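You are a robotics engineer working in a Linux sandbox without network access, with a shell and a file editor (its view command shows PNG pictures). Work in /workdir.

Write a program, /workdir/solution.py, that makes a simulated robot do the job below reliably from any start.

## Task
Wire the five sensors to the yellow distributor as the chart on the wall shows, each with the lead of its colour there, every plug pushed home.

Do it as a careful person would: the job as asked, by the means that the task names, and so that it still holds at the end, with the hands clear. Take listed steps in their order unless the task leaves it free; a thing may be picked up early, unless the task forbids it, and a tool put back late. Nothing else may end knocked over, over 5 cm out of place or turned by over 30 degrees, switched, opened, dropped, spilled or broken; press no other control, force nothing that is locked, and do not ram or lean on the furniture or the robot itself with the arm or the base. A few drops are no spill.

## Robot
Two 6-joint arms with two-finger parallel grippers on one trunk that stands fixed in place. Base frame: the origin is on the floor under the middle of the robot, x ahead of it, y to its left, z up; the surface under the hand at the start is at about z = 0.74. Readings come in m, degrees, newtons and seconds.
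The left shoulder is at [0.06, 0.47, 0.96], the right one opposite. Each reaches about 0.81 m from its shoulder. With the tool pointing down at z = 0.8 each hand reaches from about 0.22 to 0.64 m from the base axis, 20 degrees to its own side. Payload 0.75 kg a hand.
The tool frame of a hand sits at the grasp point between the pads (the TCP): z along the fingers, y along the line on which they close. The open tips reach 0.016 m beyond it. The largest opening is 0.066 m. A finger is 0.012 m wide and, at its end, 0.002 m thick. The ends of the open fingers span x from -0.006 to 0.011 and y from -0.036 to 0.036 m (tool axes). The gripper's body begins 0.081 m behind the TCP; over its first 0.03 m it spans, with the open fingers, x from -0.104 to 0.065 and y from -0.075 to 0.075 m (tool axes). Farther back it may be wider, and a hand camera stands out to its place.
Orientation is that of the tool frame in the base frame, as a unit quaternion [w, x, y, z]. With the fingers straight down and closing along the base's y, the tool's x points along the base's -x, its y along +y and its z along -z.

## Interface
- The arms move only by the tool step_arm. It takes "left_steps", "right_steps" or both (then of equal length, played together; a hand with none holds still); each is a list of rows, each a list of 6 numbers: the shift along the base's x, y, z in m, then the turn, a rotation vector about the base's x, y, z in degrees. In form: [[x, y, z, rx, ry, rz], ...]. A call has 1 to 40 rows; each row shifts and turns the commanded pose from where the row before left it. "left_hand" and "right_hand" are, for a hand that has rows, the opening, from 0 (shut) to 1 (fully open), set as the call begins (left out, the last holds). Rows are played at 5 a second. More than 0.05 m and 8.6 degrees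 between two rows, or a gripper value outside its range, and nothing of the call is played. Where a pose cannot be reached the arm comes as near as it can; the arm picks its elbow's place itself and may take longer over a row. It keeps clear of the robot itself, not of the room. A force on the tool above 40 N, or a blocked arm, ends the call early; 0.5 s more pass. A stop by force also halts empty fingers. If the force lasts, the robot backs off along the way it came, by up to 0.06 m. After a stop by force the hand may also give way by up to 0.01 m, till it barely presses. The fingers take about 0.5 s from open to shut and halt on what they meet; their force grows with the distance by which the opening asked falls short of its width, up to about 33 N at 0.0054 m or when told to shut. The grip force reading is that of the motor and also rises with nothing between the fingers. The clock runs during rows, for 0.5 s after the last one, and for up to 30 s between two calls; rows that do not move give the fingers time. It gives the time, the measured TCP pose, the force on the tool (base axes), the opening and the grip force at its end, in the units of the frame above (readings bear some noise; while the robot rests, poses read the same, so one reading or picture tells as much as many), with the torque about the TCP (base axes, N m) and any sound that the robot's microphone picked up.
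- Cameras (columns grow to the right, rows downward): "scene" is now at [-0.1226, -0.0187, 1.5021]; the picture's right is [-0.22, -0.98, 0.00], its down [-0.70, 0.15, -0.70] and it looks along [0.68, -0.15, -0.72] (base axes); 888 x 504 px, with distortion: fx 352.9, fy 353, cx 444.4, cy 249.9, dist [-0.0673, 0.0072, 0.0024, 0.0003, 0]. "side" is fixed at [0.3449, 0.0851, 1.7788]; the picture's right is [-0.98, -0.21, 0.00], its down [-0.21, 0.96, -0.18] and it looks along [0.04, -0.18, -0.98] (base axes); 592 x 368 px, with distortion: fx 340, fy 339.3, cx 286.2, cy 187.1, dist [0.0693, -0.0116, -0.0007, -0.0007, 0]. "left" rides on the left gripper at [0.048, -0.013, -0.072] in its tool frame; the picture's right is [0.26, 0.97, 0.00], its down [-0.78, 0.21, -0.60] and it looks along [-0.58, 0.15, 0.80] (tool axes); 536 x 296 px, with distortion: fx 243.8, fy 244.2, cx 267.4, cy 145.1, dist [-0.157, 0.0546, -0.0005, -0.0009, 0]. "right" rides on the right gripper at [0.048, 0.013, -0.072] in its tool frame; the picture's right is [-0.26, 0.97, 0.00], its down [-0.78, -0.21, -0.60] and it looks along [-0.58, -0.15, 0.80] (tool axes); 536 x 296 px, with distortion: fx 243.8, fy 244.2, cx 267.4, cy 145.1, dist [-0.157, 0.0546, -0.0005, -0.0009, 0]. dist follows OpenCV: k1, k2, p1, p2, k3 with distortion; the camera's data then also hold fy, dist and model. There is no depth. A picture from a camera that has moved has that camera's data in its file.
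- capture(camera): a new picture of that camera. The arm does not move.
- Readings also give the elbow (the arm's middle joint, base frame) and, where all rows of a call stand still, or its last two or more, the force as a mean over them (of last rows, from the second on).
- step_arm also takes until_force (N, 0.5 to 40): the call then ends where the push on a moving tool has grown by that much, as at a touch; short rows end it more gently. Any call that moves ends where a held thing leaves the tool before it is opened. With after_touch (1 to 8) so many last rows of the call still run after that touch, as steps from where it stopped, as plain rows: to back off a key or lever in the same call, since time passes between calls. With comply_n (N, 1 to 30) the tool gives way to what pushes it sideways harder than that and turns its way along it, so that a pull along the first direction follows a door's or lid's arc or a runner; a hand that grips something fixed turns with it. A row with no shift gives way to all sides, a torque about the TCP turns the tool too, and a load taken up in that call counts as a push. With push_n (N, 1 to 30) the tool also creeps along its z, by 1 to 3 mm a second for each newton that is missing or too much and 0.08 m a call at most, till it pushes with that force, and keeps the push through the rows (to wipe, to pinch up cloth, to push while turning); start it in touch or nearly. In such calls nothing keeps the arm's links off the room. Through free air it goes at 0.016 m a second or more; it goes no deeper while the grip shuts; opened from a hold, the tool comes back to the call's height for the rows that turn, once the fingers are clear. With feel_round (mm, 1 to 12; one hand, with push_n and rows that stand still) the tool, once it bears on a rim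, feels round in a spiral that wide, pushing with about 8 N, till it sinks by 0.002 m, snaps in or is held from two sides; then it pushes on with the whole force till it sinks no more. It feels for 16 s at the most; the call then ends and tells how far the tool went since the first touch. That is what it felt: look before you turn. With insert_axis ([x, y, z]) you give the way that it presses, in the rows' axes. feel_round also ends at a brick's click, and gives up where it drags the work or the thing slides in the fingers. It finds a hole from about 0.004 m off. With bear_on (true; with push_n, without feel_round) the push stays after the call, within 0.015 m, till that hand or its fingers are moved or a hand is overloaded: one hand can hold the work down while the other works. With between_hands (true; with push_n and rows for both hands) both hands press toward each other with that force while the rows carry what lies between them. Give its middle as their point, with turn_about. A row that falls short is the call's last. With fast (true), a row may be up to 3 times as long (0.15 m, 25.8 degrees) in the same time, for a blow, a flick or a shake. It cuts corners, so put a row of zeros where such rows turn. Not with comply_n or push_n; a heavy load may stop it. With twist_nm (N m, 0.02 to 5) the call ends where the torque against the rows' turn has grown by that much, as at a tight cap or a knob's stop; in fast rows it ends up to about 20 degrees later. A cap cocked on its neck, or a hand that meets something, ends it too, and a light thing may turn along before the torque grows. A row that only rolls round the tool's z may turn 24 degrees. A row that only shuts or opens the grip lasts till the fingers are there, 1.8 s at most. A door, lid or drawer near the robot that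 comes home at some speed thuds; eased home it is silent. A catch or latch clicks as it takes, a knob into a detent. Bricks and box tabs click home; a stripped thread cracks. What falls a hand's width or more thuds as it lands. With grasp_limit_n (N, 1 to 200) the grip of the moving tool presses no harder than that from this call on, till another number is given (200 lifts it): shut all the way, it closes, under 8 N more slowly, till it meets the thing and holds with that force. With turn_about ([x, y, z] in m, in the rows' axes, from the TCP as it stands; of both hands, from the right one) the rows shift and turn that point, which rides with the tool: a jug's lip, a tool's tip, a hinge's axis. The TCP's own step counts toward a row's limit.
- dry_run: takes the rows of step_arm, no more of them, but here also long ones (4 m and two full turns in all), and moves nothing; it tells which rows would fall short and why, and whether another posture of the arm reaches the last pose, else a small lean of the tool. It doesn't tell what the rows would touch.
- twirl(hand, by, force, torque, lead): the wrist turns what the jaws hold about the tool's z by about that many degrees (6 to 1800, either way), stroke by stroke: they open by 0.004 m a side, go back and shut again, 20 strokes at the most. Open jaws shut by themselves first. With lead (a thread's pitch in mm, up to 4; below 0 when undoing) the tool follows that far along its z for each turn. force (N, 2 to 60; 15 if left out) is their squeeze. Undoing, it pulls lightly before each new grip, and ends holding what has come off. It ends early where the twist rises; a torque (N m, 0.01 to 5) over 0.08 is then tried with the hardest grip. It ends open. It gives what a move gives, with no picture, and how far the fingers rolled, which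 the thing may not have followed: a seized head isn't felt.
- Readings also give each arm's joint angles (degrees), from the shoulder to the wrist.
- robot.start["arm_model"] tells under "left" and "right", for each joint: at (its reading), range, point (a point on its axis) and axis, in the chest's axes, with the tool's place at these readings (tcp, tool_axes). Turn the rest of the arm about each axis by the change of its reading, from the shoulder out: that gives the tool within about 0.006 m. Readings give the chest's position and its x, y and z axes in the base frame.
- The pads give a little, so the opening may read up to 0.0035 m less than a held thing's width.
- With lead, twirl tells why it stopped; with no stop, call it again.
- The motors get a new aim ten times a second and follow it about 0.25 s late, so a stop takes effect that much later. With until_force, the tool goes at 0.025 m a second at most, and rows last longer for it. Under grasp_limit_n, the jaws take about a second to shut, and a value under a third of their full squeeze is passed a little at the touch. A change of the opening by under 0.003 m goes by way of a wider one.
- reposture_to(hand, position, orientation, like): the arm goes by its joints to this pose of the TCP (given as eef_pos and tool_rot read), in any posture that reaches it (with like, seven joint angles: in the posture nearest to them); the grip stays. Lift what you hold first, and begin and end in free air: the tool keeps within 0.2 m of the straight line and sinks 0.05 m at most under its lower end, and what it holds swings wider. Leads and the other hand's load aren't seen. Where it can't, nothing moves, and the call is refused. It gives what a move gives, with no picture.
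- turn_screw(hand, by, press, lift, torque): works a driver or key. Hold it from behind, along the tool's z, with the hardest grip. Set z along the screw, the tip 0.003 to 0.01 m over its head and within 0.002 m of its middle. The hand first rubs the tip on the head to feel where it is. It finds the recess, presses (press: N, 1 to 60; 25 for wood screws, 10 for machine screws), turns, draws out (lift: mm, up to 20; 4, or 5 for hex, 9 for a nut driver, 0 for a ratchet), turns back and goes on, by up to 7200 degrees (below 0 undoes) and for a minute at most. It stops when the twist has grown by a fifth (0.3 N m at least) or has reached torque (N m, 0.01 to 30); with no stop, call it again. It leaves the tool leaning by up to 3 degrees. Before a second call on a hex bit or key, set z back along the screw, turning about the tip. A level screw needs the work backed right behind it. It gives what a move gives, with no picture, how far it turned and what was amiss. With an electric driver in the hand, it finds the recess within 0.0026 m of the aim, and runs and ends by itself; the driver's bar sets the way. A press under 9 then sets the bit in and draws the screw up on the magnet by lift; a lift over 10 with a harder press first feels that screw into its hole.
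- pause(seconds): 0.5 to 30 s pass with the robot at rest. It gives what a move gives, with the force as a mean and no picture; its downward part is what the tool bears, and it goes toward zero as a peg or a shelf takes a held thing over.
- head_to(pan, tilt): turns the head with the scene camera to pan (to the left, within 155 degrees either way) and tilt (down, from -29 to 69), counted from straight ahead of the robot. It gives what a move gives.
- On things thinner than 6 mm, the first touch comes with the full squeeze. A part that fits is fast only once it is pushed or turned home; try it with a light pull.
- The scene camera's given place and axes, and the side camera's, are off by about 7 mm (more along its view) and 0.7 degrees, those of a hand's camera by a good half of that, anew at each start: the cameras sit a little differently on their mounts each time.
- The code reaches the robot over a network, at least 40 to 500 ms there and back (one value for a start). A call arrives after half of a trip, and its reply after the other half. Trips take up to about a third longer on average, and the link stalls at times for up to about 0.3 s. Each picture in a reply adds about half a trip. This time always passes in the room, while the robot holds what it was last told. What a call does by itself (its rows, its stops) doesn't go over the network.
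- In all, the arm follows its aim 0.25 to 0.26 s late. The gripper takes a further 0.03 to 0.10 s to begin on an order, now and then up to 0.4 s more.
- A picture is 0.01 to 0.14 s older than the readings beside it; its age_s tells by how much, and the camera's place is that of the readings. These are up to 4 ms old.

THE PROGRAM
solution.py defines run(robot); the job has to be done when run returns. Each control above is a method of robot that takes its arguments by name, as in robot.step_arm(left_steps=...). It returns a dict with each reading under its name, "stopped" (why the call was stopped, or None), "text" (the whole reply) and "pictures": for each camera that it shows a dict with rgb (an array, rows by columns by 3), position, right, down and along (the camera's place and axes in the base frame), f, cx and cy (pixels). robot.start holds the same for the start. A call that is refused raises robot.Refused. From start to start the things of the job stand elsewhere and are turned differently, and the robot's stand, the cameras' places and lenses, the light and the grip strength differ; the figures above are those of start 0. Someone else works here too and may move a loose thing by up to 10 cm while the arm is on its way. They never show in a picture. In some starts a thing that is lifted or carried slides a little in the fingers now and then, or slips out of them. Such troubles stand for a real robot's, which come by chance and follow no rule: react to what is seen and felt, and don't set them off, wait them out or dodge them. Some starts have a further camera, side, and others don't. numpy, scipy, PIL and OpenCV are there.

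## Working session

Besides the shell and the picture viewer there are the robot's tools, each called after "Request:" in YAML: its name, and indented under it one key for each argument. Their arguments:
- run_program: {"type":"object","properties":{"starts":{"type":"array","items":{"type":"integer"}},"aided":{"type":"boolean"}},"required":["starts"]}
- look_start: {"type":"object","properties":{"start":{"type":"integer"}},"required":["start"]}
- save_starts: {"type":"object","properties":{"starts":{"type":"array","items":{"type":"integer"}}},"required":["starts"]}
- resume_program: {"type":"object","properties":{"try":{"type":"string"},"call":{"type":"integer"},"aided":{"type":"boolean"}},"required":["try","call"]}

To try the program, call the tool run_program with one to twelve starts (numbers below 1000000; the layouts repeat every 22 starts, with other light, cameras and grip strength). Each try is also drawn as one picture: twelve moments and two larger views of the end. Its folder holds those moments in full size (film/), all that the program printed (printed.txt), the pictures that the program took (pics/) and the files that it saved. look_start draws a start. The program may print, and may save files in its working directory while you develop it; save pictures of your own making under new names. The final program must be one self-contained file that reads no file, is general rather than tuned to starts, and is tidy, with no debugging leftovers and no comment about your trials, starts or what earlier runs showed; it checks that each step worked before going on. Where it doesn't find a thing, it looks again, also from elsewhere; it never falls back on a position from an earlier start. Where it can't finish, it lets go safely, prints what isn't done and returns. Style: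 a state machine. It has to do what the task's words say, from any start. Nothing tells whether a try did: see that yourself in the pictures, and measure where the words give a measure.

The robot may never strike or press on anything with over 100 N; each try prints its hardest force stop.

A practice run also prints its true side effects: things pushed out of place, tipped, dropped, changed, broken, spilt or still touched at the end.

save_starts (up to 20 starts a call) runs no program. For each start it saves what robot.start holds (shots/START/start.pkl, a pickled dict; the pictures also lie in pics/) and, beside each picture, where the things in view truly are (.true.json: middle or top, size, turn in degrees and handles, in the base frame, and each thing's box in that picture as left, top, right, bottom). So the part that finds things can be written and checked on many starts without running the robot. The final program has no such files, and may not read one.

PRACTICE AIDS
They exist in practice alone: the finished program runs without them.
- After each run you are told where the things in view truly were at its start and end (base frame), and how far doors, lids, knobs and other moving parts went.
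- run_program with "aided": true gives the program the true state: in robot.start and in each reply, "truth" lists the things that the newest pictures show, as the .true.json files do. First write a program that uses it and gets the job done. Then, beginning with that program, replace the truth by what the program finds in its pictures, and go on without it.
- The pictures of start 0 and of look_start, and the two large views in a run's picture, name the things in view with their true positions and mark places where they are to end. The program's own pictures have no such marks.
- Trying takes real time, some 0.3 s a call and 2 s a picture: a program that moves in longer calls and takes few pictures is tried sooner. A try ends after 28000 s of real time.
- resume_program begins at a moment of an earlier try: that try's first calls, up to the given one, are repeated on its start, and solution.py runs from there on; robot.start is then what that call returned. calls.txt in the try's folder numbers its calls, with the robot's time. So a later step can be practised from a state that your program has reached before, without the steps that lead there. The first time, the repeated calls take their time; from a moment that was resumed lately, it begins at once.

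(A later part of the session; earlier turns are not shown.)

```bash
cd /workdir && cat src/5_skills.py
```

```text
# ---------------------------------------------------------------- handling plugs

SLANT = np.radians(42)
FINGER_END = np.array([0.0, 0.0, 0.016])
GRIP_OPENING = 0.026
SEAT_DEPTH = 0.0107
EASED_GRIP, FULL_GRIP = 4, 200
DOWNWARD = [0, 0, -1]


@dataclass
class Grip:
    """A way to take a lying plug: the fingers lean toward its tip; the camera is on the tip's side unless flipped."""
    arm: Arm
    lean: float = SLANT
    flipped: bool = False
    skew: float = 0.0

    def pose(self, plugs):
        yaw = np.arctan2(plugs.direction[..., 1], plugs.direction[..., 0]) + self.skew
        axes = tool_axes(yaw, self.lean) if self.flipped else tool_axes(yaw + np.pi, -self.lean)
        station = GRIP_STATION + 0.004 * (np.sin(SLANT) - abs(np.sin(self.lean)))
        finger_end = plugs.at(station) + 0.006 * (abs(np.sin(self.lean)) - 1) * UP
        return finger_end - axes @ FINGER_END, axes

    def joints(self, plugs, height=0.0):
        tcp, axes = self.pose(plugs)
        return inverse(self.arm.side, tcp + height * UP, axes)

    def ease(self, plugs):
        """How comfortably the arm can grip there and lift again, up to 1; negative where it can't."""
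        joints = np.stack([self.joints(plugs), self.joints(plugs, 0.05)])
        ease = np.array(np.minimum(joint_room(joints).min(0) / 0.25, 1))
        reached = ease > -0.5
        space = self.arm.cell.room.clearance(self.arm.side, joints[:, reached], GRIP_OPENING).min(0)
        ease[reached] = np.minimum(ease[reached], (space - 0.001) / 0.008)
        return ease.clip(-1, 1)

    def squared(self):
        return replace(self, skew=0.0)

    def aim(self):
        """Where a plug that lies flat is in the tool's axes when the fingers are about to shut."""
        plug = Plug(np.zeros(3), heading(0.0))
        return plug.to_tool(*self.squared().pose(plug))

    def hold(self):
        """Where the plug is held: the squeeze draws it a little deeper between the fingers."""
        aim = self.aim()
        return Plug(aim.tip + 0.0025 * (UP @ self.squared().pose(Plug(np.zeros(3), heading(0.0)))[1]), aim.direction)


def upright_axes(held, azimuth):
    """Tool axes, facing the azimuth, in which the held plug points straight down."""
    axes = tool_axes(0.0, np.arctan2(held.direction[0], held.direction[2]))
    roll = Rotation.from_rotvec(np.cross(axes @ held.direction, -UP)).as_matrix()
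    return rot_z(azimuth) @ roll @ axes


def insertion_options(arm, held, socket):
    """Azimuths from which the arm could push the held plug into the socket, and the ease of each."""
    room = arm.cell.room
    azimuths = np.radians(np.arange(-130, 131, 5))
    axes = upright_axes(held, azimuths)
    seated = room.socket(socket) - SEAT_DEPTH * UP - axes @ held.tip
    joints = inverse(arm.side, np.stack([seated, seated + 0.04 * UP, seated - 0.05 * axes[..., 2]]), axes)
    space = room.clearance(arm.side, joints[0], 0.016)
    return azimuths, np.minimum(np.minimum(joint_room(joints).min(0) / 0.35, (space + 0.003) / 0.016), 1)


def plug_near(cell, view, colour, expected, within):
    """The plug of this colour that the picture shows near the expected one."""
    middle = expected.at(GRIP_STATION)
    found = cell.room.plugs_in(view, colour, middle - within - 0.025, middle + within + 0.025)
    guesses = [expected] + [plug for plug in found[:2] if length(plug.at(GRIP_STATION) - middle) < within]
    plugs = [fit_lying(view, guess) for guess in guesses]
    layers = surface_layers(view)
    tints = [colour_score(view, layers, colour, plug.tip[None], plug.direction[None])[0] for plug in plugs]
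    print("near", [(round(float(plug.score), 2), round(float(tint), 2)) for plug, tint in zip(plugs, tints)])
    best = np.argmax([plug.score + 2 * tint for plug, tint in zip(plugs, tints)])
    if tints[best] < 0.15:
        raise Setback(f"the {colour} plug is not where it was expected")
    return plugs[best]


def approach_plug(grip, colour, plug):
    """Brings the open fingers just over the plug, guided by the hand's camera; gives the plug as seen last."""
    arm = grip.arm
    for _ in range(3):
        nearby = length((arm.pose()[0] - plug.tip)[:2]) < 0.07
        arm.travel(grip.joints(plug, 0.03), floor=0.79 if nearby else 0.91, opening=0.042)
        before, plug = plug, plug_near(arm.cell, arm.look(), colour, plug, 0.06)
        if grip.ease(plug) < -0.4:
            raise Setback(f"the {colour} plug lies awkwardly for this grip")
        if length(plug.tip - before.tip) < 0.02:
            break
    tcp, axes = grip.pose(plug)
    arm.settle(tcp + 0.008 * UP, axes, 0.002, opening=GRIP_OPENING)
    return plug


def shut_on_plug(grip, colour, plug):
    """Sets the fingers down beside the plug, checks by sight and shuts them; gives the plug's place in the hand."""
    arm, aim = grip.arm, grip.aim()
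    for last in (False, True):
        arm.touch_down(0.026)
        plug = plug_near(arm.cell, arm.look(), colour, plug, 0.03)
        seen = plug.to_tool(*arm.pose())
        error = seen.at(GRIP_STATION) - aim.at(GRIP_STATION)
        along, above = error @ aim.direction, -(arm.pose()[1] @ error)[2]
        askew = abs(np.arcsin(seen.direction[1]))
        print("grip error", np.array([along, error[1], above]) * 1e3, np.degrees(askew), np.degrees(plug.direction[2]))
        if abs(along) < (0.007 if last else 0.0035) and abs(error[1]) < 0.007 and above < 0.005 and askew < 0.7:
            break
        if last:
            raise Setback(f"the fingers don't get round the {colour} plug")
        arm.shift(0.015 * UP, stride=0.005)
        tcp, axes = grip.pose(plug)
        arm.settle(tcp + 0.012 * UP, axes, 0.002)
    arm.hold(4, opening=0.0)
    print("width", arm.read("width"))
    if not 0.009 < arm.read("width") < 0.013:
        raise Setback(f"the fingers missed the {colour} plug")
    arm.holding = True
    direction = unit(seen.direction * [1, 0, 1])
    return Plug(grip.hold().at(GRIP_STATION) + (GRIP_STATION + along) * direction, direction)


def held_plug(arm, view, held):
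    """Where the plug sits in the fingers now, allowing that it has slid or turned since it was held so."""
    tcp, axes = arm.pose()
    closing = axes[:, 1]
    expected = held.from_tool(tcp, axes)

    def fit(guess, doubt):
        ray = unit(guess.at(GRIP_STATION) - view.position)
        return fit_plug(view, guess, [doubt * guess.direction, doubt * ray, 0.0007 * closing],
                        [40 * doubt * closing, 0.015 * np.cross(closing, guess.direction)])

    def moved(slide, pivot):
        direction = Rotation.from_rotvec(pivot * closing).apply(expected.direction)
        return Plug(expected.at(GRIP_STATION) + (GRIP_STATION + slide) * direction, direction)

    fits = [fit(moved(slide, 0.0), 0.004) for slide in (0.0, -0.007, 0.007)]
    if max(plug.score for plug in fits) < 1.4:
        fits += [fit(moved(slide, pivot), 0.004) for slide, pivot in grid([-0.012, 0.0], [-0.95, -0.5, 0.5])]
    return fit(max(fits, key=lambda plug: plug.score - 4 * length(plug.tip - expected.tip)), 0.002).to_tool(tcp, axes)


def stands_out(held):
    """How far the held plug's tip is beyond the fingers, along the plug."""
    return (held.tip - FINGER_END) @ held.direction


def panel_shift(view, sockets):
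    """By how much the sockets are seen off their places, and which of them show as empty."""
    steps = 0.001 * grid(np.arange(-8, 9), np.arange(-8, 9), [0])
    scores = ring_score(view, sockets[:, None] + steps) - 10 * length(steps)
    centres, scores = centre_rings(view, sockets + steps[scores.argmax(1)])
    shown = (scores > 0.45) & (length(sockets - view.position) < 0.34)
    rays = unit(centres - view.position)
    across = np.eye(3) - rays[:, :, None] * rays[:, None]
    errors = 0.003 * length(sockets - view.position)
    shift = np.zeros(3)
    for tolerance in (0.004, 0.0015, 0.0007):
        misses = length(turned(across, centres - sockets - shift))
        weighted = across * (shown / (1 + (misses / tolerance) ** 2) ** 2 / errors ** 2)[:, None, None]
        prior = np.diag(np.array([0.003, 0.003, 0.0015]) ** -2)
        shift = np.linalg.solve(weighted.sum(0) + prior, turned(weighted, centres - sockets).sum(0))
    return shift, shown & (misses < 0.0015)


def line_up(arm, held, socket, azimuth):
    """Looks at the plug and its socket together from just over it; gives the plug's place in the hand and the mouth."""
    sockets = arm.cell.room.socket(slice(None))
    mouth = sockets[socket]
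    for height in (0.01, 0.0075):
        axes = upright_axes(held, azimuth)
        arm.settle(mouth + height * UP - axes @ held.tip, axes, 0.002)
        view = arm.look()
        before, held = held, held_plug(arm, view, held)
        shift, shown = panel_shift(view, sockets)
        print("low look", shift * 1e3, np.flatnonzero(shown), (held.tip - before.tip) * 1e3, held.score)
        mouth = sockets[socket] + shift
        if shown[socket] and length(held.tip - before.tip) < 0.003:
            break
    return held, mouth


def push_home(arm, start):
    """Lowers the held plug into the socket, feels for the hole and pushes; tells whether the plug snapped in.

    The start is the TCP at which the plug's tip is at the socket's mouth.
    """
    sounds, first = arm.cell.sounds, len(arm.cell.sounds)

    def depth():
        offset = start - arm.pose()[0]
        print("  depth", -offset * 1e3, arm.read("contact_force"))
        return offset[2] if length(offset[:2]) < 0.007 else -np.inf

    depth()
    arm.shift(-0.016 * UP, stride=0.003, until_force=5)
    if depth() < 0.003:
        arm.hold(3, push_n=8, feel_round=4, insert_axis=DOWNWARD)
    reached = depth()
    if reached > 0.0025 and ("snap" not in sounds[first:] or reached < SEAT_DEPTH - 0.0007):
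        arm.hold(3, push_n=18, feel_round=2, insert_axis=DOWNWARD)
    return sounds[first:][-1:] == ["snap"] and depth() > SEAT_DEPTH / 2


def grip_standing(arm, socket, azimuth):
    """Takes a plug that stands in its socket in the slanted grip; gives its place in the hand, or None."""
    held = Grip(arm).hold()
    axes = upright_axes(held, azimuth)
    tcp = arm.cell.room.socket(socket) - SEAT_DEPTH * UP - axes @ held.tip
    arm.travel(inverse(arm.side, tcp - 0.05 * axes[:, 2], axes), opening=GRIP_OPENING)
    arm.settle(tcp - 0.012 * axes[:, 2], axes, 0.002)
    arm.shift(tcp - arm.pose()[0], stride=0.004)
    arm.hold(4, opening=0.0)
    arm.holding = 0.009 < arm.read("width") < 0.013
    return held if arm.holding else None


def let_go(arm, retreat):
    arm.holding, arm.anchor = False, None
    arm.hold(3, opening=GRIP_OPENING, grasp_limit_n=FULL_GRIP)
    arm.shift(retreat, stride=0.012)


def back_off(arm):
    """Lets go of a standing plug and takes the fingers away from it and its cable."""
    let_go(arm, 0.01 * UP - 0.037 * arm.pose()[1][:, 2])
    arm.shift(0.04 * UP)


def lay_flat(grip, place, floor):
    """Takes the held plug to a place on the table and sets it down with an eased grip, in which it turns flat."""
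    tcp, axes = grip.pose(place)
    grip.arm.travel(grip.joints(place, 0.04), floor=floor, stride=0.025)
    grip.arm.settle(tcp + 0.02 * UP, axes, 0.005)
    grip.arm.hold(2, grasp_limit_n=EASED_GRIP)
    print("eased", grip.arm.read("width"), grip.arm.read("gripper_force"))
    grip.arm.touch_down(0.034)


def trail(arm, start, goal):
    """Lifts a loose lead so that it hangs from the start posture, sets its free plug down and goes on to the goal."""
    tcp, axes, _ = forward(arm.side, start)
    arm.travel(start, floor=tcp[2] + 0.08, stride=0.025)
    arm.hold(6)
    onward = (forward(arm.side, goal)[0] - tcp) * [1, 1, 0]
    touched = inverse(arm.side, tcp - 0.05 * UP + 0.05 * onward, axes)
    if not np.isfinite(touched).all():
        raise Setback("the way down is out of reach")
    way = arm.route(goal, 0.0, start=touched)
    arm.follow(np.concatenate([sweep(arm.side, arm.joints(), touched), way]), stride=0.018)
```

```bash
cd /workdir && cat src/6_plan.py
```

```text
# ---------------------------------------------------------------- choosing places and grips

class Planner:
    """Judges grips and places for one lead, from a picture of the table.  Each setback adds chance to its choices."""

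    def __init__(self, cell, view, layers, colour, setbacks):
        self.cell, self.room, self.view = cell, cell.room, view
        self.clutter = cv2.GaussianBlur((1 - layers["table"] - layers[colour]).clip(0, 1) * view.visible, (0, 0), 1.0)
        self.setbacks = setbacks
        self.random = np.random.default_rng(setbacks)

    def chance(self, *shape):
        return min(0.12 * self.setbacks, 0.5) * self.random.standard_normal(shape)

    def best(self, places):
        """The best of the scored places, or None if there are none."""
        return places[(places.score + self.chance(len(places.score))).argmax()] if len(places.score) else None

    def inserters(self, socket):
        """The arms that can push a plug into the socket, with their ease."""
        eases = {arm: insertion_options(arm, Grip(arm).hold(), socket)[1].max() for arm in self.cell.arms.values()}
        return {arm: ease for arm, ease in eases.items() if ease > min(0.25, max(eases.values()) - 0.01)}

    def places(self, middles, yaws):
        """Plugs lying at these points, scored by the bare table round them."""
        directions = heading(yaws)
        middles = np.c_[middles[:, :2], np.full(len(middles), LYING_Z)]
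        places = Plug(middles + GRIP_STATION * directions, directions)
        space = np.min([self.room.table_space(places.at(station)) for station in (0.0, PLUG_LENGTH)], axis=0)
        around = middles[:, None] + 0.0075 * grid(np.arange(-3, 4), np.arange(-3, 4), [0])
        untidiness = np.minimum(4 * self.view.sample(around, self.clutter).mean(-1), 1)
        places.score = 40 * np.minimum(space - 0.025, 0) - 1.2 * untidiness
        return places

    def table_places(self, anchor):
        """Places all over the table, or within the reach of a lead that is plugged in at the anchor."""
        low, high = self.room.table_corners()
        step, turn = (0.03, 20) if anchor is None else (0.015, 15)
        options = grid(np.arange(0.225, high[0], step), np.arange(low[1], high[1], step), np.radians(range(0, 360, turn)))
        usable = self.room.table_space(options) > 0.02
        if anchor is not None:
            usable &= length(options[:, :2] - self.room.socket(anchor)[:2]) < 0.21
        return self.places(options[usable], options[usable, 2])

    @staticmethod
    def strain(places, point):
        """How much cable it takes from each plug to the point, and by what angle it bends on the way."""
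        offset = (point - places.at(PLUG_LENGTH)) * [1, 1, 0]
        bend = np.arccos(np.clip(-(unit(offset) * places.direction).sum(-1), -1, 1))
        return length(offset) + 0.03 * (bend - np.sin(bend)), bend

    def prospects(self, places, socket):
        """How well plugs that come to lie about so could be taken to the socket."""
        return np.max([worth * np.mean([Grip(arm, lean, skew=skew).ease(places) for skew in (-0.3, 0.3)], axis=0)
                       + min(ease, 0.6) for arm, ease in self.inserters(socket).items()
                       for lean, worth in ((SLANT, 2.0), (0.44, 1.3), (0.09, 1.3))], axis=0)

    def landings(self, first, second):
        """Where the free plug could be laid on the way to the first socket, scored for its own way to the second."""
        yaws, radii = grid(np.radians(range(0, 360, 8)), [0.12, 0.15, 0.175]).T
        places = self.places(self.room.socket(first) + radii[:, None] * heading(yaws), yaws)
        places.score += self.prospects(places, second) + 3 * radii
        return places

    def first_merit(self, first, second, seen_at):
        """The prospects of a loose lead if it goes into this socket first; better if it needn't change hands."""
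        ease = max(min(ease, 0.6) + 0.8 * (length(seen_at - SHOULDER[arm.side]) < 0.62)
                   for arm, ease in self.inserters(first).items())
        return ease + self.landings(first, second).score.max()

    def hanging(self, arm, spots, axes, hang):
        """Postures from which the free plug hangs just over the spots, and whether they are free."""
        joints = inverse(arm.side, spots + 0.02 * UP - hang, axes)
        return joints, np.minimum(joint_room(joints), self.room.clearance(arm.side, joints, 0.012) - 0.015) > 0

    def landing(self, arm, held, azimuth, first, second):
        """The best landing for the free plug and the posture from which to let it down."""
        places = self.landings(first, second)
        turns = np.radians([0, -25, 25, -50, 50])[:, None]
        joints, free = self.hanging(arm, places.at(-0.015), upright_axes(held, azimuth + turns),
                                    0.04 * heading(azimuth + turns) - 0.28 * UP)
        if not free.any():
            raise Setback("there is no place for the free plug")
        merits = places.score + self.chance(len(places.score)) - 0.3 * np.abs(turns) - 99 * ~free
        turn, place = np.unravel_index(merits.argmax(), merits.shape)
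        return places[place], joints[turn, place]

    def reachable(self, places, grip, joints):
        """Those places that the grip can reach, scored also by its ease and by how far the joints have to turn."""
        ease = grip.ease(places)
        places = places[ease > 0.1]
        places.score += ease[ease > 0.1] - 0.15 * np.abs(grip.joints(places) - joints).max(-1)
        return places

    def reseating_place(self, arm, joints, anchor, rest):
        """Where the arm can lay its plug and take it again at a slant; the lead's other end is at the rest."""
        places = self.reachable(self.table_places(anchor), Grip(arm), joints)
        needed, bend = self.strain(places, rest)
        places.score -= 0.4 * bend + (3 if anchor is None else 15) * np.maximum(needed - 0.15, 0)
        return self.best(places if anchor is None else places[needed < 0.205])

    def handing_place(self, grip, joints, anchor, socket):
        """Where the grip can leave its plug for a better grip."""
        places = self.table_places(anchor)
        if anchor is None:
            behind = places.at(0.25)
            tcp, axes = grip.pose(places)
            free = self.hanging(grip.arm, behind, axes, -0.055 * places.direction - 0.325 * UP)[1]
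            over_plate = self.room.off_plate(behind) < 0.02
            places.score += free + np.where(over_plate, -0.5, 30 * np.minimum(self.room.table_space(behind) - 0.02, 0))
        else:
            needed, bend = self.strain(places, self.room.socket(anchor))
            places.score -= bend
            places = places[(needed < 0.165) & (bend < 0.9)]
        places = self.reachable(places, grip, joints)
        places = places[np.argsort(-places.score)[:500]]
        prospects = self.prospects(places, socket)
        places.score += 1.5 * prospects
        return self.best(places[prospects > 0.4])

    def grips(self, plugs, socket):
        """Possible grips as (plug, grip, what has to follow), the best first."""
        inserters, options = self.inserters(socket), []
        for plug, arm, flipped, lean, skew in product(plugs, self.cell.arms.values(), (False, True),
                                                      (SLANT, 0.44, 0.09, -0.35, -0.66), (0, -0.25, 0.25, -0.48, 0.48)):
            grip = Grip(arm, lean, flipped, skew)
            ease = grip.ease(plug)
            if ease > 0.05:
                suits = arm in inserters and not flipped and lean > 0
                then, worth = ("carry", 2.4) if suits and lean == SLANT else ("reseat", 1.4) if suits else ("hand on", 0)
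                merit = worth + min(ease, 0.8) + suits * min(inserters.get(arm, 0), 0.6) + 2 * plug.score
                options.append((merit - 1.8 * abs(skew) - 0.4 * abs(lean - 0.5) + self.chance(), plug, grip, then))
        return [option[1:] for option in sorted(options, key=lambda option: -option[0])]
```

```bash
cd /workdir && cat src/7_job.py
```

```text
# ---------------------------------------------------------------- the job

MOST_STEPS = 450
MOST_SETBACKS = 40


class Job:
    """The state machine.  Each state does one step, checks it and gives the next state."""

    def __init__(self, robot):
        self.cell = Cell(robot)
        self.wiring = {}
        self.setbacks = Counter()
        self.colour = self.planner = None
        self.socket = self.anchor = None    # where the plug in hand goes, and where the lead's other plug is in
        self.spots, self.plugs = [], []     # where to look for the lead's free plugs, and those found
        self.plug = self.grip = self.then = None
        self.held = self.azimuth = self.other_end = None
        self.doubted = []                   # sockets whose plugs may have come loose

    def run(self):
        state = self.survey
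        for _ in range(MOST_STEPS):
            try:
                state = state()
            except Setback as setback:
                print(f"Setback: {setback}.")
                self.setbacks[self.colour] += 1
                state = self.recover
            if state is None or sum(self.setbacks.values()) > MOST_SETBACKS:
                break
        self.free_hands()
        for colour in LEAD_COLOURS:
            if not self.wiring or self.open_ends(colour):
                print(f"Not done: the {colour} lead is not plugged in at both ends.")

    # Helpers

    @property
    def room(self):
        return self.cell.room

    @property
    def arm(self):
        return self.grip.arm

    def open_ends(self, colour):
        return [socket for socket in self.wiring[colour] if socket not in self.room.plugged]

    def aim_at(self, socket):
        other, = set(self.wiring[self.colour]) - {socket}
        self.socket, self.anchor = socket, other if other in self.room.plugged else None

    def fits_socket(self):
        """Whether the plug, as it is held, can be pushed into its socket."""
        return 0.017 < stands_out(self.held) < 0.034 and insertion_options(self.arm, self.held, self.socket)[1].max() > -0.2

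    def search_from(self, hints):
        """Sets the search going: first where the free plugs are thought to be, then all over the table."""
        low, high = self.room.table_corners()
        spots = grid([0.26, high[0] - 0.09], np.linspace(low[1] + 0.14, high[1] - 0.11, 6), [LYING_Z])
        if self.anchor is not None:
            spots = spots[length(spots - self.room.socket(self.anchor)) < 0.33]
        centre = hints[0] if hints else self.room.socket(self.socket)
        self.spots = hints + sorted(spots, key=lambda spot: length(spot - centre))
        return self.find

    def take_standing(self, socket):
        """Grips the plug in a socket, which from then on counts as open; tells whether a plug was there."""
        self.colour = self.room.plugged.pop(socket)
        self.aim_at(socket)
        try:
            options = [(ease - 0.25 * abs(azimuth) + self.planner.chance(), azimuth, arm) for arm in self.cell.arms.values()
                       for azimuth, ease in zip(*insertion_options(arm, Grip(arm).hold(), socket))]
            _, self.azimuth, arm = max(options, key=lambda option: option[0])
            self.grip = Grip(arm)
            self.cell.use(arm)
            self.held = grip_standing(arm, socket, self.azimuth)
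        except Setback:
            self.room.plugged[socket] = self.colour
            raise
        if self.held is None:
            back_off(arm)
        return self.held is not None

    def free_hands(self):
        """Lays down what is held, opens the hands and takes them out of the way, as far as that goes."""
        for arm in self.cell.arms.values() if self.room else ():
            if arm.holding:
                with suppress(Setback):
                    place = self.planner.reseating_place(arm, arm.joints(), self.anchor, self.other_end)
                    if place is None:
                        arm.touch_down(0.3)
                    else:
                        lay_flat(Grip(arm), place, 0.9)
            with suppress(Setback):
                if arm.read("width") < 0.05 or arm.pose()[0][2] < 0.85:
                    let_go(arm, 0.03 * (UP - arm.pose()[1][:, 2]))
                arm.rest()

    # States

    def survey(self):
        self.wiring = self.cell.survey()
        return self.calibrate

    def calibrate(self):
        for arm in sorted(self.cell.arms.values(), key=lambda arm: length(SHOULDER[arm.side] - self.room.socket(8))):
            if self.cell.calibration.agreeing(arm.side) < 5:
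                self.cell.calibrate(arm)
        return self.choose

    def choose(self):
        """Takes up the lead that is half done, or else the one with the best prospects, and picks its next socket."""
        waiting = [colour for colour in self.wiring if self.open_ends(colour)]
        if not waiting or "pop" in self.cell.sounds:
            return self.inspect
        self.cell.use(None)
        view = self.cell.scene(-6, 48)
        layers = surface_layers(view)
        options = []
        for colour in waiting:
            planner = Planner(self.cell, view, layers, colour, self.setbacks[colour])
            hints = self.room.traces(deepcopy(view), colour)
            for socket in self.open_ends(colour):
                other, = set(self.wiring[colour]) - {socket}
                merit = 6.0 if other in self.room.plugged else planner.first_merit(socket, other, hints[0])
                options.append((merit - 0.7 * self.setbacks[colour] + planner.chance(), colour, socket, planner, hints))
        print("options", [(o[1], o[2], round(float(o[0]), 2)) for o in options])
        _, self.colour, socket, self.planner, hints = max(options, key=lambda option: option[0])
        self.aim_at(socket)
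        if self.anchor is not None and self.setbacks[self.colour] % 5 == 4:
            return self.unplug
        return self.search_from(hints)

    def find(self):
        """Looks for the lead's free plugs at the next spot, with a hand's camera."""
        if not self.spots:
            if self.anchor is not None:
                return self.unplug
            raise Setback(f"no plug of the {self.colour} lead is found where it can be gripped")
        spot = self.spots.pop(0)
        view = self.cell.look_at(spot, -0.4 + self.planner.chance())
        plugs = [] if view is None else self.room.plugs_in(view, self.colour, spot - 0.17, spot + 0.17)
        print("seen", spot[:2], [(plug.at(GRIP_STATION)[:2], round(float(plug.score), 2)) for plug in plugs])
        least = max(0.25, 0.5 - 0.06 * self.setbacks[self.colour])
        plugs = [plug for plug in plugs if plug.score > max(least, 0.7 * plugs[0].score)]
        self.plugs = [fit_lying(view, plug) for plug in plugs[:len(self.open_ends(self.colour))]]
        for plug in self.plugs:
            plug.score = finger_room(view, plug)
        return self.plan if self.plugs else self.find

    def plan(self):
        """Chooses a plug and a grip: a slanted one if it can be had, else one that leads to it."""
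        for self.plug, self.grip, then in self.planner.grips(self.plugs, self.socket)[:12]:
            joints = self.grip.joints(self.plug)
            self.other_end = self.plug.at(0.15) if self.anchor is None else self.room.socket(self.anchor)
            if then == "carry":
                self.then = self.carry
            elif then == "reseat" and self.planner.reseating_place(self.arm, joints, self.anchor, self.other_end):
                self.then = self.reseat
            elif self.planner.handing_place(self.grip.squared(), joints, self.anchor, self.socket):
                self.then = self.hand_on
            else:
                continue
            return self.take
        return self.find

    def take(self):
        print("take", self.arm.side, np.degrees([self.grip.lean, self.grip.skew]), self.grip.flipped, self.plug, self.then.__name__)
        self.cell.use(self.arm)
        self.plug = approach_plug(self.grip, self.colour, self.plug)
        self.held = shut_on_plug(self.grip, self.colour, self.plug)
        self.grip = self.grip.squared()
        self.tether()
        return self.then

    def tether(self):
        self.arm.anchor = None if self.anchor is None else self.room.socket(self.anchor) + 0.037 * UP

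    def reseat(self):
        """Turns the plug in the fingers to the slanted hold by laying it flat with the hand at that slant."""
        place = self.planner.reseating_place(self.arm, self.arm.joints(), self.anchor, self.other_end)
        if place is None:
            raise Setback(f"there is no place to turn the {self.colour} plug in the fingers")
        print("reseat at", place)
        self.grip = Grip(self.arm)
        self.planner.setbacks += 1
        lay_flat(self.grip, place, 0.82 if length(place.tip - self.arm.pose()[0]) < 0.1 else 0.9)
        self.arm.hold(4, grasp_limit_n=FULL_GRIP)
        self.held = held_plug(self.arm, self.arm.look(), self.grip.hold())
        print("reseated", self.held.tip * 1e3, self.held.direction, self.held.score, stands_out(self.held), self.arm.read("gripper_force"))
        if self.fits_socket():
            return self.carry
        let_go(self.arm, 0.04 * UP)
        self.setbacks[self.colour] += 1
        return self.search_from([place.at(GRIP_STATION)])

    def hand_on(self):
        """Leaves the plug where the other arm, or another grip, can take it."""
        place = self.planner.handing_place(self.grip, self.arm.joints(), self.anchor, self.socket)
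        if place is None:
            raise Setback(f"there is no place to leave the {self.colour} plug")
        print("hand on at", place)
        self.planner.setbacks += 1
        floor = 0.9
        if self.anchor is None:
            start, free = self.planner.hanging(self.arm, place.at(0.25), self.grip.pose(place)[1],
                                               -0.055 * place.direction - 0.325 * UP)
            if free:
                trail(self.arm, start, self.grip.joints(place, 0.04))
                floor = 0.0
        lay_flat(self.grip, place, floor)
        let_go(self.arm, 0.04 * UP)
        return self.search_from([place.at(GRIP_STATION)])

    def carry(self):
        """Takes the held plug, turned upright, over its socket."""
        azimuths, ease = insertion_options(self.arm, self.held, self.socket)
        axes = upright_axes(self.held, azimuths)
        goals = inverse(self.arm.side, self.room.socket(self.socket) + 0.03 * UP - axes @ self.held.tip, axes)
        turn = np.nan_to_num(np.abs(goals - self.arm.joints()).max(-1))
        best = (ease - 0.1 * turn - 0.2 * np.abs(azimuths - self.planner.chance())).argmax()
        self.azimuth = azimuths[best]
        print("carry", np.degrees(self.azimuth), ease[best], np.degrees(goals[best] - self.arm.joints()))
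        if ease[best] < -0.3:
            return self.reseat
        if self.anchor is None:
            second, = set(self.wiring[self.colour]) - {self.socket}
            place, start = self.planner.landing(self.arm, self.held, self.azimuth, self.socket, second)
            print("landing", place)
            trail(self.arm, start, goals[best])
            self.other_end = place.at(GRIP_STATION)
        else:
            self.arm.travel(goals[best], floor=0.9, stride=0.025)
        return self.insert

    def insert(self):
        """Sets the pin over the hole by sight, feels for it if need be, and pushes till the plug snaps in."""
        for ahead in (0.0, -0.002, 0.002):
            self.held = held_plug(self.arm, self.arm.look(), self.held)
            print("hover", self.held.tip * 1e3, self.held.direction, self.held.score, np.degrees(self.azimuth))
            if not self.fits_socket():
                return self.reseat
            azimuths, ease = insertion_options(self.arm, self.held, self.socket)
            self.azimuth = azimuths[(np.minimum(ease, 0.3) - 0.8 * np.abs(azimuths - self.azimuth)).argmax()]
            self.held, mouth = line_up(self.arm, self.held, self.socket, self.azimuth)
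            if not self.fits_socket():
                return self.reseat
            axes = upright_axes(self.held, self.azimuth)
            start = mouth + ahead * heading(self.azimuth) - axes @ self.held.tip
            self.arm.settle(start + 0.004 * UP, axes, 0.001)
            if push_home(self.arm, start):
                return self.release
            self.arm.shift((start[2] + 0.03 - self.arm.pose()[0][2]) * UP, stride=0.008)
        raise Setback(f"the {self.colour} plug doesn't go in")

    def release(self):
        self.room.plugged[self.socket] = self.colour
        back_off(self.arm)
        if not self.open_ends(self.colour):
            return self.press if self.doubted else self.choose
        self.aim_at(*self.open_ends(self.colour))
        return self.search_from([self.other_end])

    def unplug(self):
        """Pulls the plugged end out again, so that the lead can be lifted and its free plug laid anew."""
        self.setbacks[self.colour] += 1
        self.planner.setbacks += 1
        if not self.take_standing(self.anchor):
            return self.choose
        self.other_end = self.room.socket(self.socket)
        heard = len(self.cell.sounds)
        self.arm.shift(0.035 * UP, stride=0.004)
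        del self.cell.sounds[heard:]
        return self.carry

    def inspect(self):
        """Looks at the panel from two sides; a socket whose hole shows has lost its plug."""
        popped = "pop" in self.cell.sounds
        self.cell.sounds.clear()
        empty = np.zeros(len(SOCKETS), bool)
        for offset, tilt in ((0.05, -0.5), (-0.05, -0.2)):
            view = self.cell.look_at(self.room.socket(8) + [0.06, offset, 0], tilt)
            if view is not None:
                empty |= panel_shift(view, self.room.socket(slice(None)))[1]
        lost = [socket for socket in self.room.plugged if empty[socket]]
        print("empty", np.flatnonzero(empty), "lost", lost)
        for socket in lost:
            del self.room.plugged[socket]
        if popped and not lost:
            self.doubted = list(self.room.plugged)
            return self.press
        return self.choose if any(map(self.open_ends, self.wiring)) else None

    def press(self):
        """Pushes a doubted plug home again."""
        socket = self.doubted.pop()
        if socket in self.room.plugged and self.take_standing(socket):
            self.room.plugged[socket] = self.colour
            self.arm.hold(3, push_n=18, feel_round=2, insert_axis=DOWNWARD)
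            back_off(self.arm)
        return self.press if self.doubted else self.choose

    def recover(self):
        self.free_hands()
        if not self.wiring:
            return self.survey
        return self.calibrate


def run(robot):
    Job(robot).run()
```

```bash
cd /workdir && cat src/1_geometry.py src/3_plugs.py
```

```text
"""Wires the five sensors to the distributor as the chart on the wall shows.

The robot surveys the table, reads the chart and calibrates both arms on the
sockets.  A state machine then takes one plug after the other: find it, lay it
where it can be gripped at a slant, grip it, carry it over, push it home and
check that it holds.  Lengths are in metres and angles in radians.
"""
from collections import Counter
from contextlib import suppress
from copy import deepcopy
from dataclasses import dataclass, field, replace
from itertools import permutations, product

import cv2
import numpy as np
from scipy.spatial.transform import Rotation

SIDES = ("left", "right")
UP = np.array([0.0, 0.0, 1.0])
TABLE_Z = 0.74

# The arm: yaw, shoulder, elbow, roll, pitch and twist joints.
SHOULDER = {"left": np.array([0.06, 0.47, 0.96]), "right": np.array([0.06, -0.47, 0.96])}
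UPPER_ARM = np.array([0.0596, 0.0, 0.3])
FOREARM = 0.3
HAND = 0.1998
JOINT_MIN = np.radians([-150, -95, 32, -150, 16, -168])
JOINT_MAX = np.radians([150, 65, 165, 150, 118, 168])
FULL_OPENING = 0.066

# The panel, from the socket of its middle sensor: six ports, then five sensors, each from left to right.
PORTS = range(6)
SENSORS = range(6, 11)
SOCKETS = np.array([[0.116, 0.08 - 0.032 * i, 0.772] for i in range(6)]
                   + [[0.0, 0.128 - 0.064 * i, z] for i, z in enumerate([0.782, 0.776, 0.770, 0.774, 0.772])])


class Setback(Exception):
    """A step did not work; the state machine recovers and tries again."""


def unit(v):
    return v / np.linalg.norm(v, axis=-1, keepdims=True)


def length(v):
    return np.linalg.norm(v, axis=-1)


def heading(angle):
    return np.stack([np.cos(angle), np.sin(angle), np.zeros_like(angle)], -1)


def grid(*axes):
    """All combinations of the values, as rows."""
    return np.stack(np.meshgrid(*axes, indexing="ij"), -1).reshape(-1, len(axes))


def plane_rotation(angle, i, j):
    m = np.zeros(np.shape(angle) + (3, 3))
    m[..., 3 - i - j, 3 - i - j] = 1
    m[..., i, i] = m[..., j, j] = np.cos(angle)
    m[..., j, i] = np.sin(angle)
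    m[..., i, j] = -m[..., j, i]
    return m


def rot_y(angle):
    return plane_rotation(angle, 2, 0)


def rot_z(angle):
    return plane_rotation(angle, 0, 1)


def turned(axes, v):
    return (axes @ np.asarray(v)[..., None])[..., 0]


def transposed(axes):
    return np.swapaxes(axes, -1, -2)


def tool_axes(azimuth, tilt):
    """Fingers leaning from straight down toward the azimuth; a positive tilt puts the hand's camera low."""
    return rot_z(azimuth) @ rot_y(-np.asarray(tilt)) @ np.diag([-1.0, 1.0, -1.0])


def forward(side, joints):
    """The TCP, the tool's axes and the elbow at these joint angles."""
    yaw, shoulder, elbow, roll, pitch, twist = np.moveaxis(joints, -1, 0)
    upper = rot_z(yaw) @ rot_y(shoulder)
    fore = upper @ rot_y(elbow)
    axes = fore @ rot_z(roll) @ rot_y(pitch) @ rot_z(twist)
    elbow_at = SHOULDER[side] + upper @ UPPER_ARM
    return elbow_at + FOREARM * fore[..., 2] + HAND * axes[..., 2], axes, elbow_at


def arm_joints(offset, link):
    """Yaw, shoulder and elbow that put the end of a link, fixed to the forearm, at this offset from the shoulder."""
    with np.errstate(invalid="ignore"):
        radius = np.sqrt(offset[..., 0] ** 2 + offset[..., 1] ** 2 - link[..., 1] ** 2)
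        upper, lower = length(UPPER_ARM), np.hypot(link[..., 0], link[..., 2])
        bend = np.arccos((radius ** 2 + offset[..., 2] ** 2 - upper ** 2 - lower ** 2) / (2 * upper * lower))
    crank = np.arctan2(UPPER_ARM[0], UPPER_ARM[2])
    yaw = np.arctan2(offset[..., 1], offset[..., 0]) - np.arctan2(link[..., 1], radius)
    rise = np.arctan2(radius, offset[..., 2]) - np.arctan2(lower * np.sin(bend), upper + lower * np.cos(bend))
    return np.stack([yaw, rise - crank, bend + crank - np.arctan2(link[..., 0], link[..., 2])], -1)


def inverse(side, tcp, axes):
    """Joint angles for a pose of the tool; NaN where it is out of reach."""
    arm = arm_joints(tcp - HAND * axes[..., 2] - SHOULDER[side], FOREARM * UP)
    m = transposed(rot_z(arm[..., 0]) @ rot_y(arm[..., 1] + arm[..., 2])) @ axes
    wrist = [np.arctan2(m[..., 1, 2], m[..., 0, 2]), np.arccos(np.clip(m[..., 2, 2], -1, 1)),
             np.arctan2(m[..., 2, 1], -m[..., 2, 0])]
    return np.concatenate([arm, np.stack(wrist, -1)], -1)


def joint_room(joints):
    """How far the nearest joint is from the end of its useful range; negative when out of reach."""
    return np.nan_to_num(np.minimum(joints - JOINT_MIN, JOINT_MAX - joints).min(-1), nan=-1.0)


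def sweep(side, start, goal, count=60):
    """Joint angles on a way where the wrist turns evenly and the TCP, if it can, keeps to a straight line."""
    share = np.linspace(0, 1, count)[:, None]
    way = start + share * (goal - start)
    first, last = forward(side, start)[0], forward(side, goal)[0]
    link = FOREARM * UP + HAND * (rot_z(way[:, 3]) @ rot_y(way[:, 4]))[..., 2]
    arm = arm_joints(first + share * (last - first) - SHOULDER[side], link)
    if np.isfinite(arm).all() and arm[:, 2].min() > min(start[2], goal[2], JOINT_MIN[2]) - 0.1:
        way[:, :3] = arm
    return way


def rows_between(tcp, axes):
    turns = Rotation.from_matrix(axes[1:] @ transposed(axes[:-1])).as_rotvec(degrees=True)
    return np.hstack([np.diff(tcp, axis=0), turns])


def rows_along(side, way, stride):
    """Rows for step_arm that follow a way of joint angles with a soft start and end."""
    fine = rows_between(*forward(side, way)[:2])
    effort = np.max([length(fine[:, :3]) / stride, length(fine[:, 3:]) / (215 * stride),
                     np.abs(np.diff(way, axis=0)).max(-1) / (5 * stride)], axis=0)
    done = np.concatenate([[0], np.cumsum(effort + 1e-9)])
    count = 1
    while (strides := np.minimum(1, 0.35 * np.minimum(np.arange(1, count + 1), np.arange(count, 0, -1)))).sum() < done[-1]:
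        count += 1
    marks = done[-1] * np.concatenate([[0], np.cumsum(strides)]) / strides.sum()
    return rows_between(*forward(side, np.stack([np.interp(marks, done, q) for q in way.T], -1))[:2])


def hand_spheres(side, opening):
    """Spheres (x, y, z, radius in tool axes) that cover the hand, without its fingertips."""
    half = opening / 2
    mirrored = [(0, half + 0.005, -0.004, 0.008), (0, half + 0.010, -0.020, 0.013), (0, half + 0.018, -0.042, 0.019),
                (0, half + 0.042, -0.052, 0.019), (0, half + 0.02, -0.068, 0.02)]
    mirrored += [(x, y, -0.096, 0.017) for x in (-0.016, 0.016) for y in (0.012, 0.036, 0.060)]
    mirrored += [(-0.088, 0.01, -0.108, 0.017), (-0.085, 0.01, -0.125, 0.017)]
    camera_y = -0.013 if side == "left" else 0.013
    single = [(0.048, camera_y, -0.074, 0.019), (0.042, camera_y, -0.098, 0.019), (-0.055, 0, -0.115, 0.022),
              (0, 0, -0.135, 0.04), (0, 0, -0.17, 0.038), (0, 0, -HAND, 0.04)]
    return np.array(mirrored + [(x, -y, z, r) for x, y, z, r in mirrored] + single)


def arm_spheres(side, joints, opening):
    """Centres and radii of spheres that cover the hand and the forearm."""
    tcp, axes, elbow = forward(side, joints)
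    hand = hand_spheres(side, opening)
    wrist = (tcp - HAND * axes[..., 2])[..., None, :]
    forearm = wrist + np.linspace(0.2, 1, 5)[:, None] * (elbow[..., None, :] - wrist)
    centres = np.concatenate([tcp[..., None, :] + hand[:, :3] @ transposed(axes), forearm], -2)
    return centres, np.concatenate([hand[:, 3], np.full(5, 0.04)])


class View:
    """A picture together with the place and the lens of its camera."""

    def __init__(self, picture):
        self.image = np.asarray(picture["rgb"], np.float32)
        self.position = np.array(picture["position"], float)
        axes = np.array([picture["right"], picture["down"], picture["along"]], float).T
        self.axes = Rotation.from_matrix(axes).as_matrix()
        self.focal = np.array([picture["f"], picture.get("fy", picture["f"])])
        self.centre = np.array([picture["cx"], picture["cy"]])
        self.distortion = np.array(picture.get("dist", np.zeros(5)), float)
        self.visible = np.zeros(self.image.shape[:2], np.float32)
        self.visible[1:-1, 1:-1] = 1

    def pixels(self, points):
        local = (points - self.position) @ self.axes
        depth = np.maximum(local[..., 2], 0.5 * np.hypot(local[..., 0], local[..., 1]) + 1e-9)
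        x, y = local[..., 0] / depth, local[..., 1] / depth
        k1, k2, p1, p2, _ = self.distortion
        r2 = x * x + y * y
        gain = 1 + r2 * (k1 + k2 * r2) + 2 * p1 * y + 2 * p2 * x
        return np.stack([x * gain + p2 * r2, y * gain + p1 * r2], -1) * self.focal + self.centre

    def sample(self, points, layer=None):
        """The picture's colours, or the values of another layer of its size, where these points are seen."""
        layer = self.image if layer is None else layer
        pixels = self.pixels(points).astype(np.float32)
        flat = pixels.reshape(-1, 2)
        padded = np.concatenate([flat, np.zeros((-len(flat) % 1024, 2), np.float32)]).reshape(-1, 1024, 2)
        values = cv2.remap(layer, padded, None, cv2.INTER_LINEAR).reshape((-1,) + layer.shape[2:])
        return values[:len(flat)].reshape(pixels.shape[:-1] + layer.shape[2:])

    def sees(self, points):
        return self.sample(points, self.visible) > 0.99

    def hide(self, corners):
        """Leaves the convex body with these corners out of what counts as visible."""
        cv2.fillConvexPoly(self.visible, cv2.convexHull(self.pixels(corners).astype(np.int32)), 0)

    def rays(self, points):
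        """Directions to the points, in the camera's axes."""
        return unit((points - self.position) @ self.axes)


def level_grid(low, high, z, step):
    """Points of a level rectangle, as an array of x by y by 3."""
    xs, ys = np.arange(low[0], high[0], step), np.arange(low[1], high[1], step)
    return grid(xs, ys, [z]).reshape(len(xs), len(ys), 3)


# ---------------------------------------------------------------- seeing plugs

# A plug, counted from its tip: pin, metal collar, coloured body, strain relief.
PIN_END, COLLAR_END, BODY_END, PLUG_LENGTH = 0.00955, 0.01645, 0.0354, 0.0474
PIN_RADIUS, COLLAR_RADIUS, BODY_RADIUS = 0.00262, 0.0061, 0.00583
GRIP_STATION = 0.0245
LYING_Z = TABLE_Z + 0.006

# How surfaces look beside the table's green: log red/green, log blue/green, log brightness and its spread.
LOOKS = {"table": (0.0, 0.0, -0.15, 0.4), "plate": (0.22, 0.06, 0.2, 0.22), "yellow": (0.34, -1.15, -0.15, 0.45),
         "orange": (0.82, -0.82, -0.2, 0.45), "blue": (-0.38, 0.68, -0.45, 0.45), "grey": (0.13, 0.15, -0.22, 0.25),
         "black": (0.13, 0.12, -1.2, 0.33)}


@dataclass
class Plug:
    """A plug's tip and the direction in which it points, or arrays of many such poses."""
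    tip: np.ndarray
    direction: np.ndarray
    score: float = 0.0

    def __getitem__(self, index):
        return Plug(self.tip[index], self.direction[index], self.score[index])

    def at(self, station):
        return self.tip - station * self.direction

    def to_tool(self, tcp, axes):
        return Plug((self.tip - tcp) @ axes, self.direction @ axes, self.score)

    def from_tool(self, tcp, axes):
        return Plug(tcp + axes @ self.tip, axes @ self.direction, self.score)


def surface_layers(view):
    """For each kind of surface, how likely each pixel shows it."""
    image = cv2.GaussianBlur(view.image, (0, 0), 0.6) + 6
    red, green, blue = np.moveaxis(image, -1, 0)
    table = (green > 1.12 * red) & (green > 1.04 * blue) & (green < 1.45 * red) & (green > 60)
    if table.sum() < 300:
        raise Setback("the picture shows too little of the table to tell colours by")
    ratio = image / np.median(image[table], axis=0)
    chroma = np.log(ratio[..., 0] / ratio[..., 1]) + 1j * np.log(ratio[..., 2] / ratio[..., 1])
    brightness = np.log(ratio.mean(-1))
    noise = 0.025 + 1.5 / image.mean(-1)
    layers = {}
    for name, (redness, blueness, level, spread) in LOOKS.items():
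        hue = complex(redness, blueness)
        off = (chroma - hue) * np.exp(-1j * np.angle(hue))
        misfit = ((off.real / (noise + 0.25 * abs(hue))) ** 2 + (off.imag / (noise + 0.08 * abs(hue))) ** 2
                  + ((brightness - level) / spread) ** 2)
        layers[name] = np.exp(-0.5 * misfit)
    total = sum(layers.values()) + 0.004
    layers = {name: (layer / total).astype(np.float32) for name, layer in layers.items()}
    layers["metal"] = np.exp(-0.5 * (np.abs(chroma - complex(0.19, 0.12)) / (noise + 0.06)) ** 2).astype(np.float32)
    return layers


def plug_frame(view, tips, directions):
    """For each plug pose, rows of: backward along it, sideways in the picture, and toward the camera."""
    sideways = unit(np.cross(directions, tips - 0.02 * directions - view.position))
    return np.stack([-directions, sideways, np.cross(directions, sideways)], -2)


def colour_score(view, layers, colour, tips, directions):
    """How well the colours at each pose agree with a plug of this colour, from 0 to 1."""
    frames = plug_frame(view, tips, directions)

    def mean(name, stations, offsets):
        points = tips[:, None] + grid(stations, offsets, [0.0]) @ frames
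        return view.sample(points, layers[name] * view.visible).mean(1)

    along_body = np.linspace(0.02, 0.032, 4)
    body = mean(colour, along_body, [-0.0035, 0, 0.0035])
    flanks = mean(colour, along_body, [-0.0095, 0.0095])
    waist = mean(colour, [0.043, 0.047], [-0.006, 0.006])
    tail = mean(colour, [0.038, 0.042, 0.046, 0.05], [0])
    metal = (2 * mean("metal", [0.011, 0.014], [-0.003, 0, 0.003]) + mean("metal", [0.003, 0.006], [0])) / 3
    ahead = np.maximum(mean(colour, [-0.01, -0.007, -0.004], [0]), mean(colour, [0.002, 0.005], [-0.0058, 0.0058]))
    stained = 0 if colour == "grey" else mean(colour, [0.011, 0.014], [-0.003, 0, 0.003])
    return (body * (1 - flanks) * (1 - 0.6 * waist) * (0.3 + 0.7 * tail) * (0.3 + 0.7 * metal)
            * (1 - 0.8 * ahead) * (1 - 0.5 * stained))


def plug_outline(view, plug):
    """The edges that a plug shows from about this side as weights, points and normals, in the axes of plug_frame."""
    share = np.linspace(0, 1, 6)[:, None]
    front = 1.8 * share - 0.9
    flanks = np.array([[-1.6], [-1.5], [-1.2], [1.2], [1.5], [1.6]])
    backward, sideways, toward = np.eye(3)
    sight = unit(plug_frame(view, plug.tip, plug.direction) @ (view.position - plug.tip))
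    dome = np.cos(front) * np.cross(sight, sideways) + np.sin(front) * sideways
    edges = [(1.5, PIN_RADIUS * (backward + dome), dome)]
    for weight, first, last in ((0.7, (0.003, PIN_RADIUS), (0.0062, PIN_RADIUS)),
                                (0.6, (PIN_END + 0.001, COLLAR_RADIUS), (COLLAR_END - 0.001, COLLAR_RADIUS)),
                                (0.4, (COLLAR_END + 0.002, BODY_RADIUS), (BODY_END - 0.001, BODY_RADIUS)),
                                (0.7, (0.039, 0.004), (0.046, 0.00275))):
        stations, radii = np.hsplit(first + share * np.subtract(last, first), 2)
        edges += [(weight, stations * backward + radii * side, np.tile(side, (6, 1))) for side in (sideways, -sideways)]
    for weight, station, radius, angles in ((1.0, PIN_END, COLLAR_RADIUS, front), (1.3, COLLAR_END, BODY_RADIUS, front),
                                            (1.2, BODY_END, BODY_RADIUS, front), (0.6, PLUG_LENGTH, 0.0023, flanks)):
        arc = np.sin(angles) * sideways + np.cos(angles) * toward
        edges.append((weight, station * backward + radius * arc, np.tile(backward, (6, 1))))
    return [np.array(column) for column in zip(*edges)]


def fit_plug(view, guess, shifts, turns):
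    """Lays the plug's outline on the edges in the picture.

    The plug may leave the guess by the given shifts and by turns about its body, each a vector whose length is the
    likely size of that error.
    """
    weights, points, normals = plug_outline(view, guess)
    shading = np.log(cv2.GaussianBlur(view.image, (0, 0), 0.6) + 25)
    pixel = length(guess.tip - view.position) / view.focal[0]
    shifts, turns = np.array(shifts), np.array(turns)

    def poses(values):
        directions = unit(guess.direction + np.cross(values[:, len(shifts):] @ turns, guess.direction))
        return guess.at(GRIP_STATION) + values[:, :len(shifts)] @ shifts + GRIP_STATION * directions, directions

    def contrast(values, reach):
        tips, directions = poses(values)
        frames = plug_frame(view, tips, directions)[:, None]
        inner, outer = (view.sample(tips[:, None, None] + (points + step * normals) @ frames, shading)
                        for step in (-reach, reach))
        return np.log1p(length(inner - outer) / 0.12).mean(2) @ weights / weights.sum()

    random = np.random.default_rng(0)
    spread = np.eye(len(shifts) + len(turns))
    best = np.zeros((1, len(spread)))
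    for stage, count in enumerate([3000, 1000, 600, 400, 300, 300, 200, 200]):
        steps = random.standard_normal((count, len(spread))) @ spread
        values = np.concatenate([best, best[random.integers(len(best), size=count)] + steps])
        scores = contrast(values, max(pixel, 0.001 * 0.75 ** stage)) - 0.01 * (values ** 2).sum(1)
        best = values[np.argsort(-scores)[:30]]
        spread = 0.6 * np.linalg.cholesky(np.cov(best.T) + 1e-5 * np.eye(len(spread))).T
    tips, directions = poses(best[:1])
    return Plug(tips[0], directions[0], contrast(best[:1], pixel)[0])


def fit_lying(view, guess, sway=0.003):
    sideways = unit(np.cross(UP, guess.direction))
    return fit_plug(view, guess, [sway * guess.direction, sway * sideways, 0.002 * UP], [0.15 * UP, 0.07 * sideways])


def lying_plugs(view, colour, low, high):
    """Plugs of this colour that seem to lie flat within the rectangle, the likeliest first."""
    layers = surface_layers(view)
    points = level_grid(low, high, LYING_Z, 0.002)
    if min(points.shape[:2]) < 10:
        return []
    patch = view.sample(points, layers[colour] * view.visible)
    core = cv2.GaussianBlur(patch, (0, 0), 1.5)
    blobs = np.where(core > 0.45, core - cv2.GaussianBlur(patch, (0, 0), 5), 0)
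    order = np.argsort(-blobs.ravel())[:min(400, (blobs > 0.12).sum())]
    if not len(order):
        return []
    directions = np.tile(heading(np.radians(np.arange(0, 360, 12))), (len(order), 1))
    middles = np.repeat(points.reshape(-1, 3)[order], 30, axis=0)
    tips = middles + 0.026 * directions
    scores = colour_score(view, layers, colour, tips, directions)
    plugs = []
    while len(plugs) < 4 and scores.max() > 0.12:
        best = scores.argmax()
        plugs.append(Plug(tips[best], directions[best], scores[best]))
        scores = np.where(length(middles - middles[best]) < 0.011, 0, scores)
    return plugs


def hide_fingers(view, tcp, axes, width):
    wedge = [(x, y, 0.018) for x in (-0.008, 0.008) for y in (-0.001, 0.004)]
    wedge += [(x, y, z) for x in (-0.017, 0.018) for y, z in ((-0.001, -0.055), (0.037, -0.04))]
    knuckle = grid([-0.02, 0.021], [0.002, 0.062], [-0.034, -0.06])
    for corners in (np.array(wedge), knuckle):
        lines = corners[:, None, None] + np.linspace(0, 1, 9)[:, None] * (corners - corners[:, None])[:, :, None]
        for sign in (-1, 1):
            view.hide(tcp + (lines.reshape(-1, 3) + [0, width / 2, 0]) * [1, sign, 1] @ axes.T)


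def finger_room(view, plug):
    """How much of the ground where the fingers come down beside the plug is bare, from 0 to 1."""
    layers = surface_layers(view)
    frame = np.array([-plug.direction, unit(np.cross(UP, plug.direction)), UP])
    spots = plug.tip + grid(np.linspace(0.018, 0.036, 7), [-0.017, -0.013, -0.01, 0.01, 0.013, 0.017], [-0.003]) @ frame
    return float(view.sample(spots, layers["table"] + layers["plate"]).mean())
```

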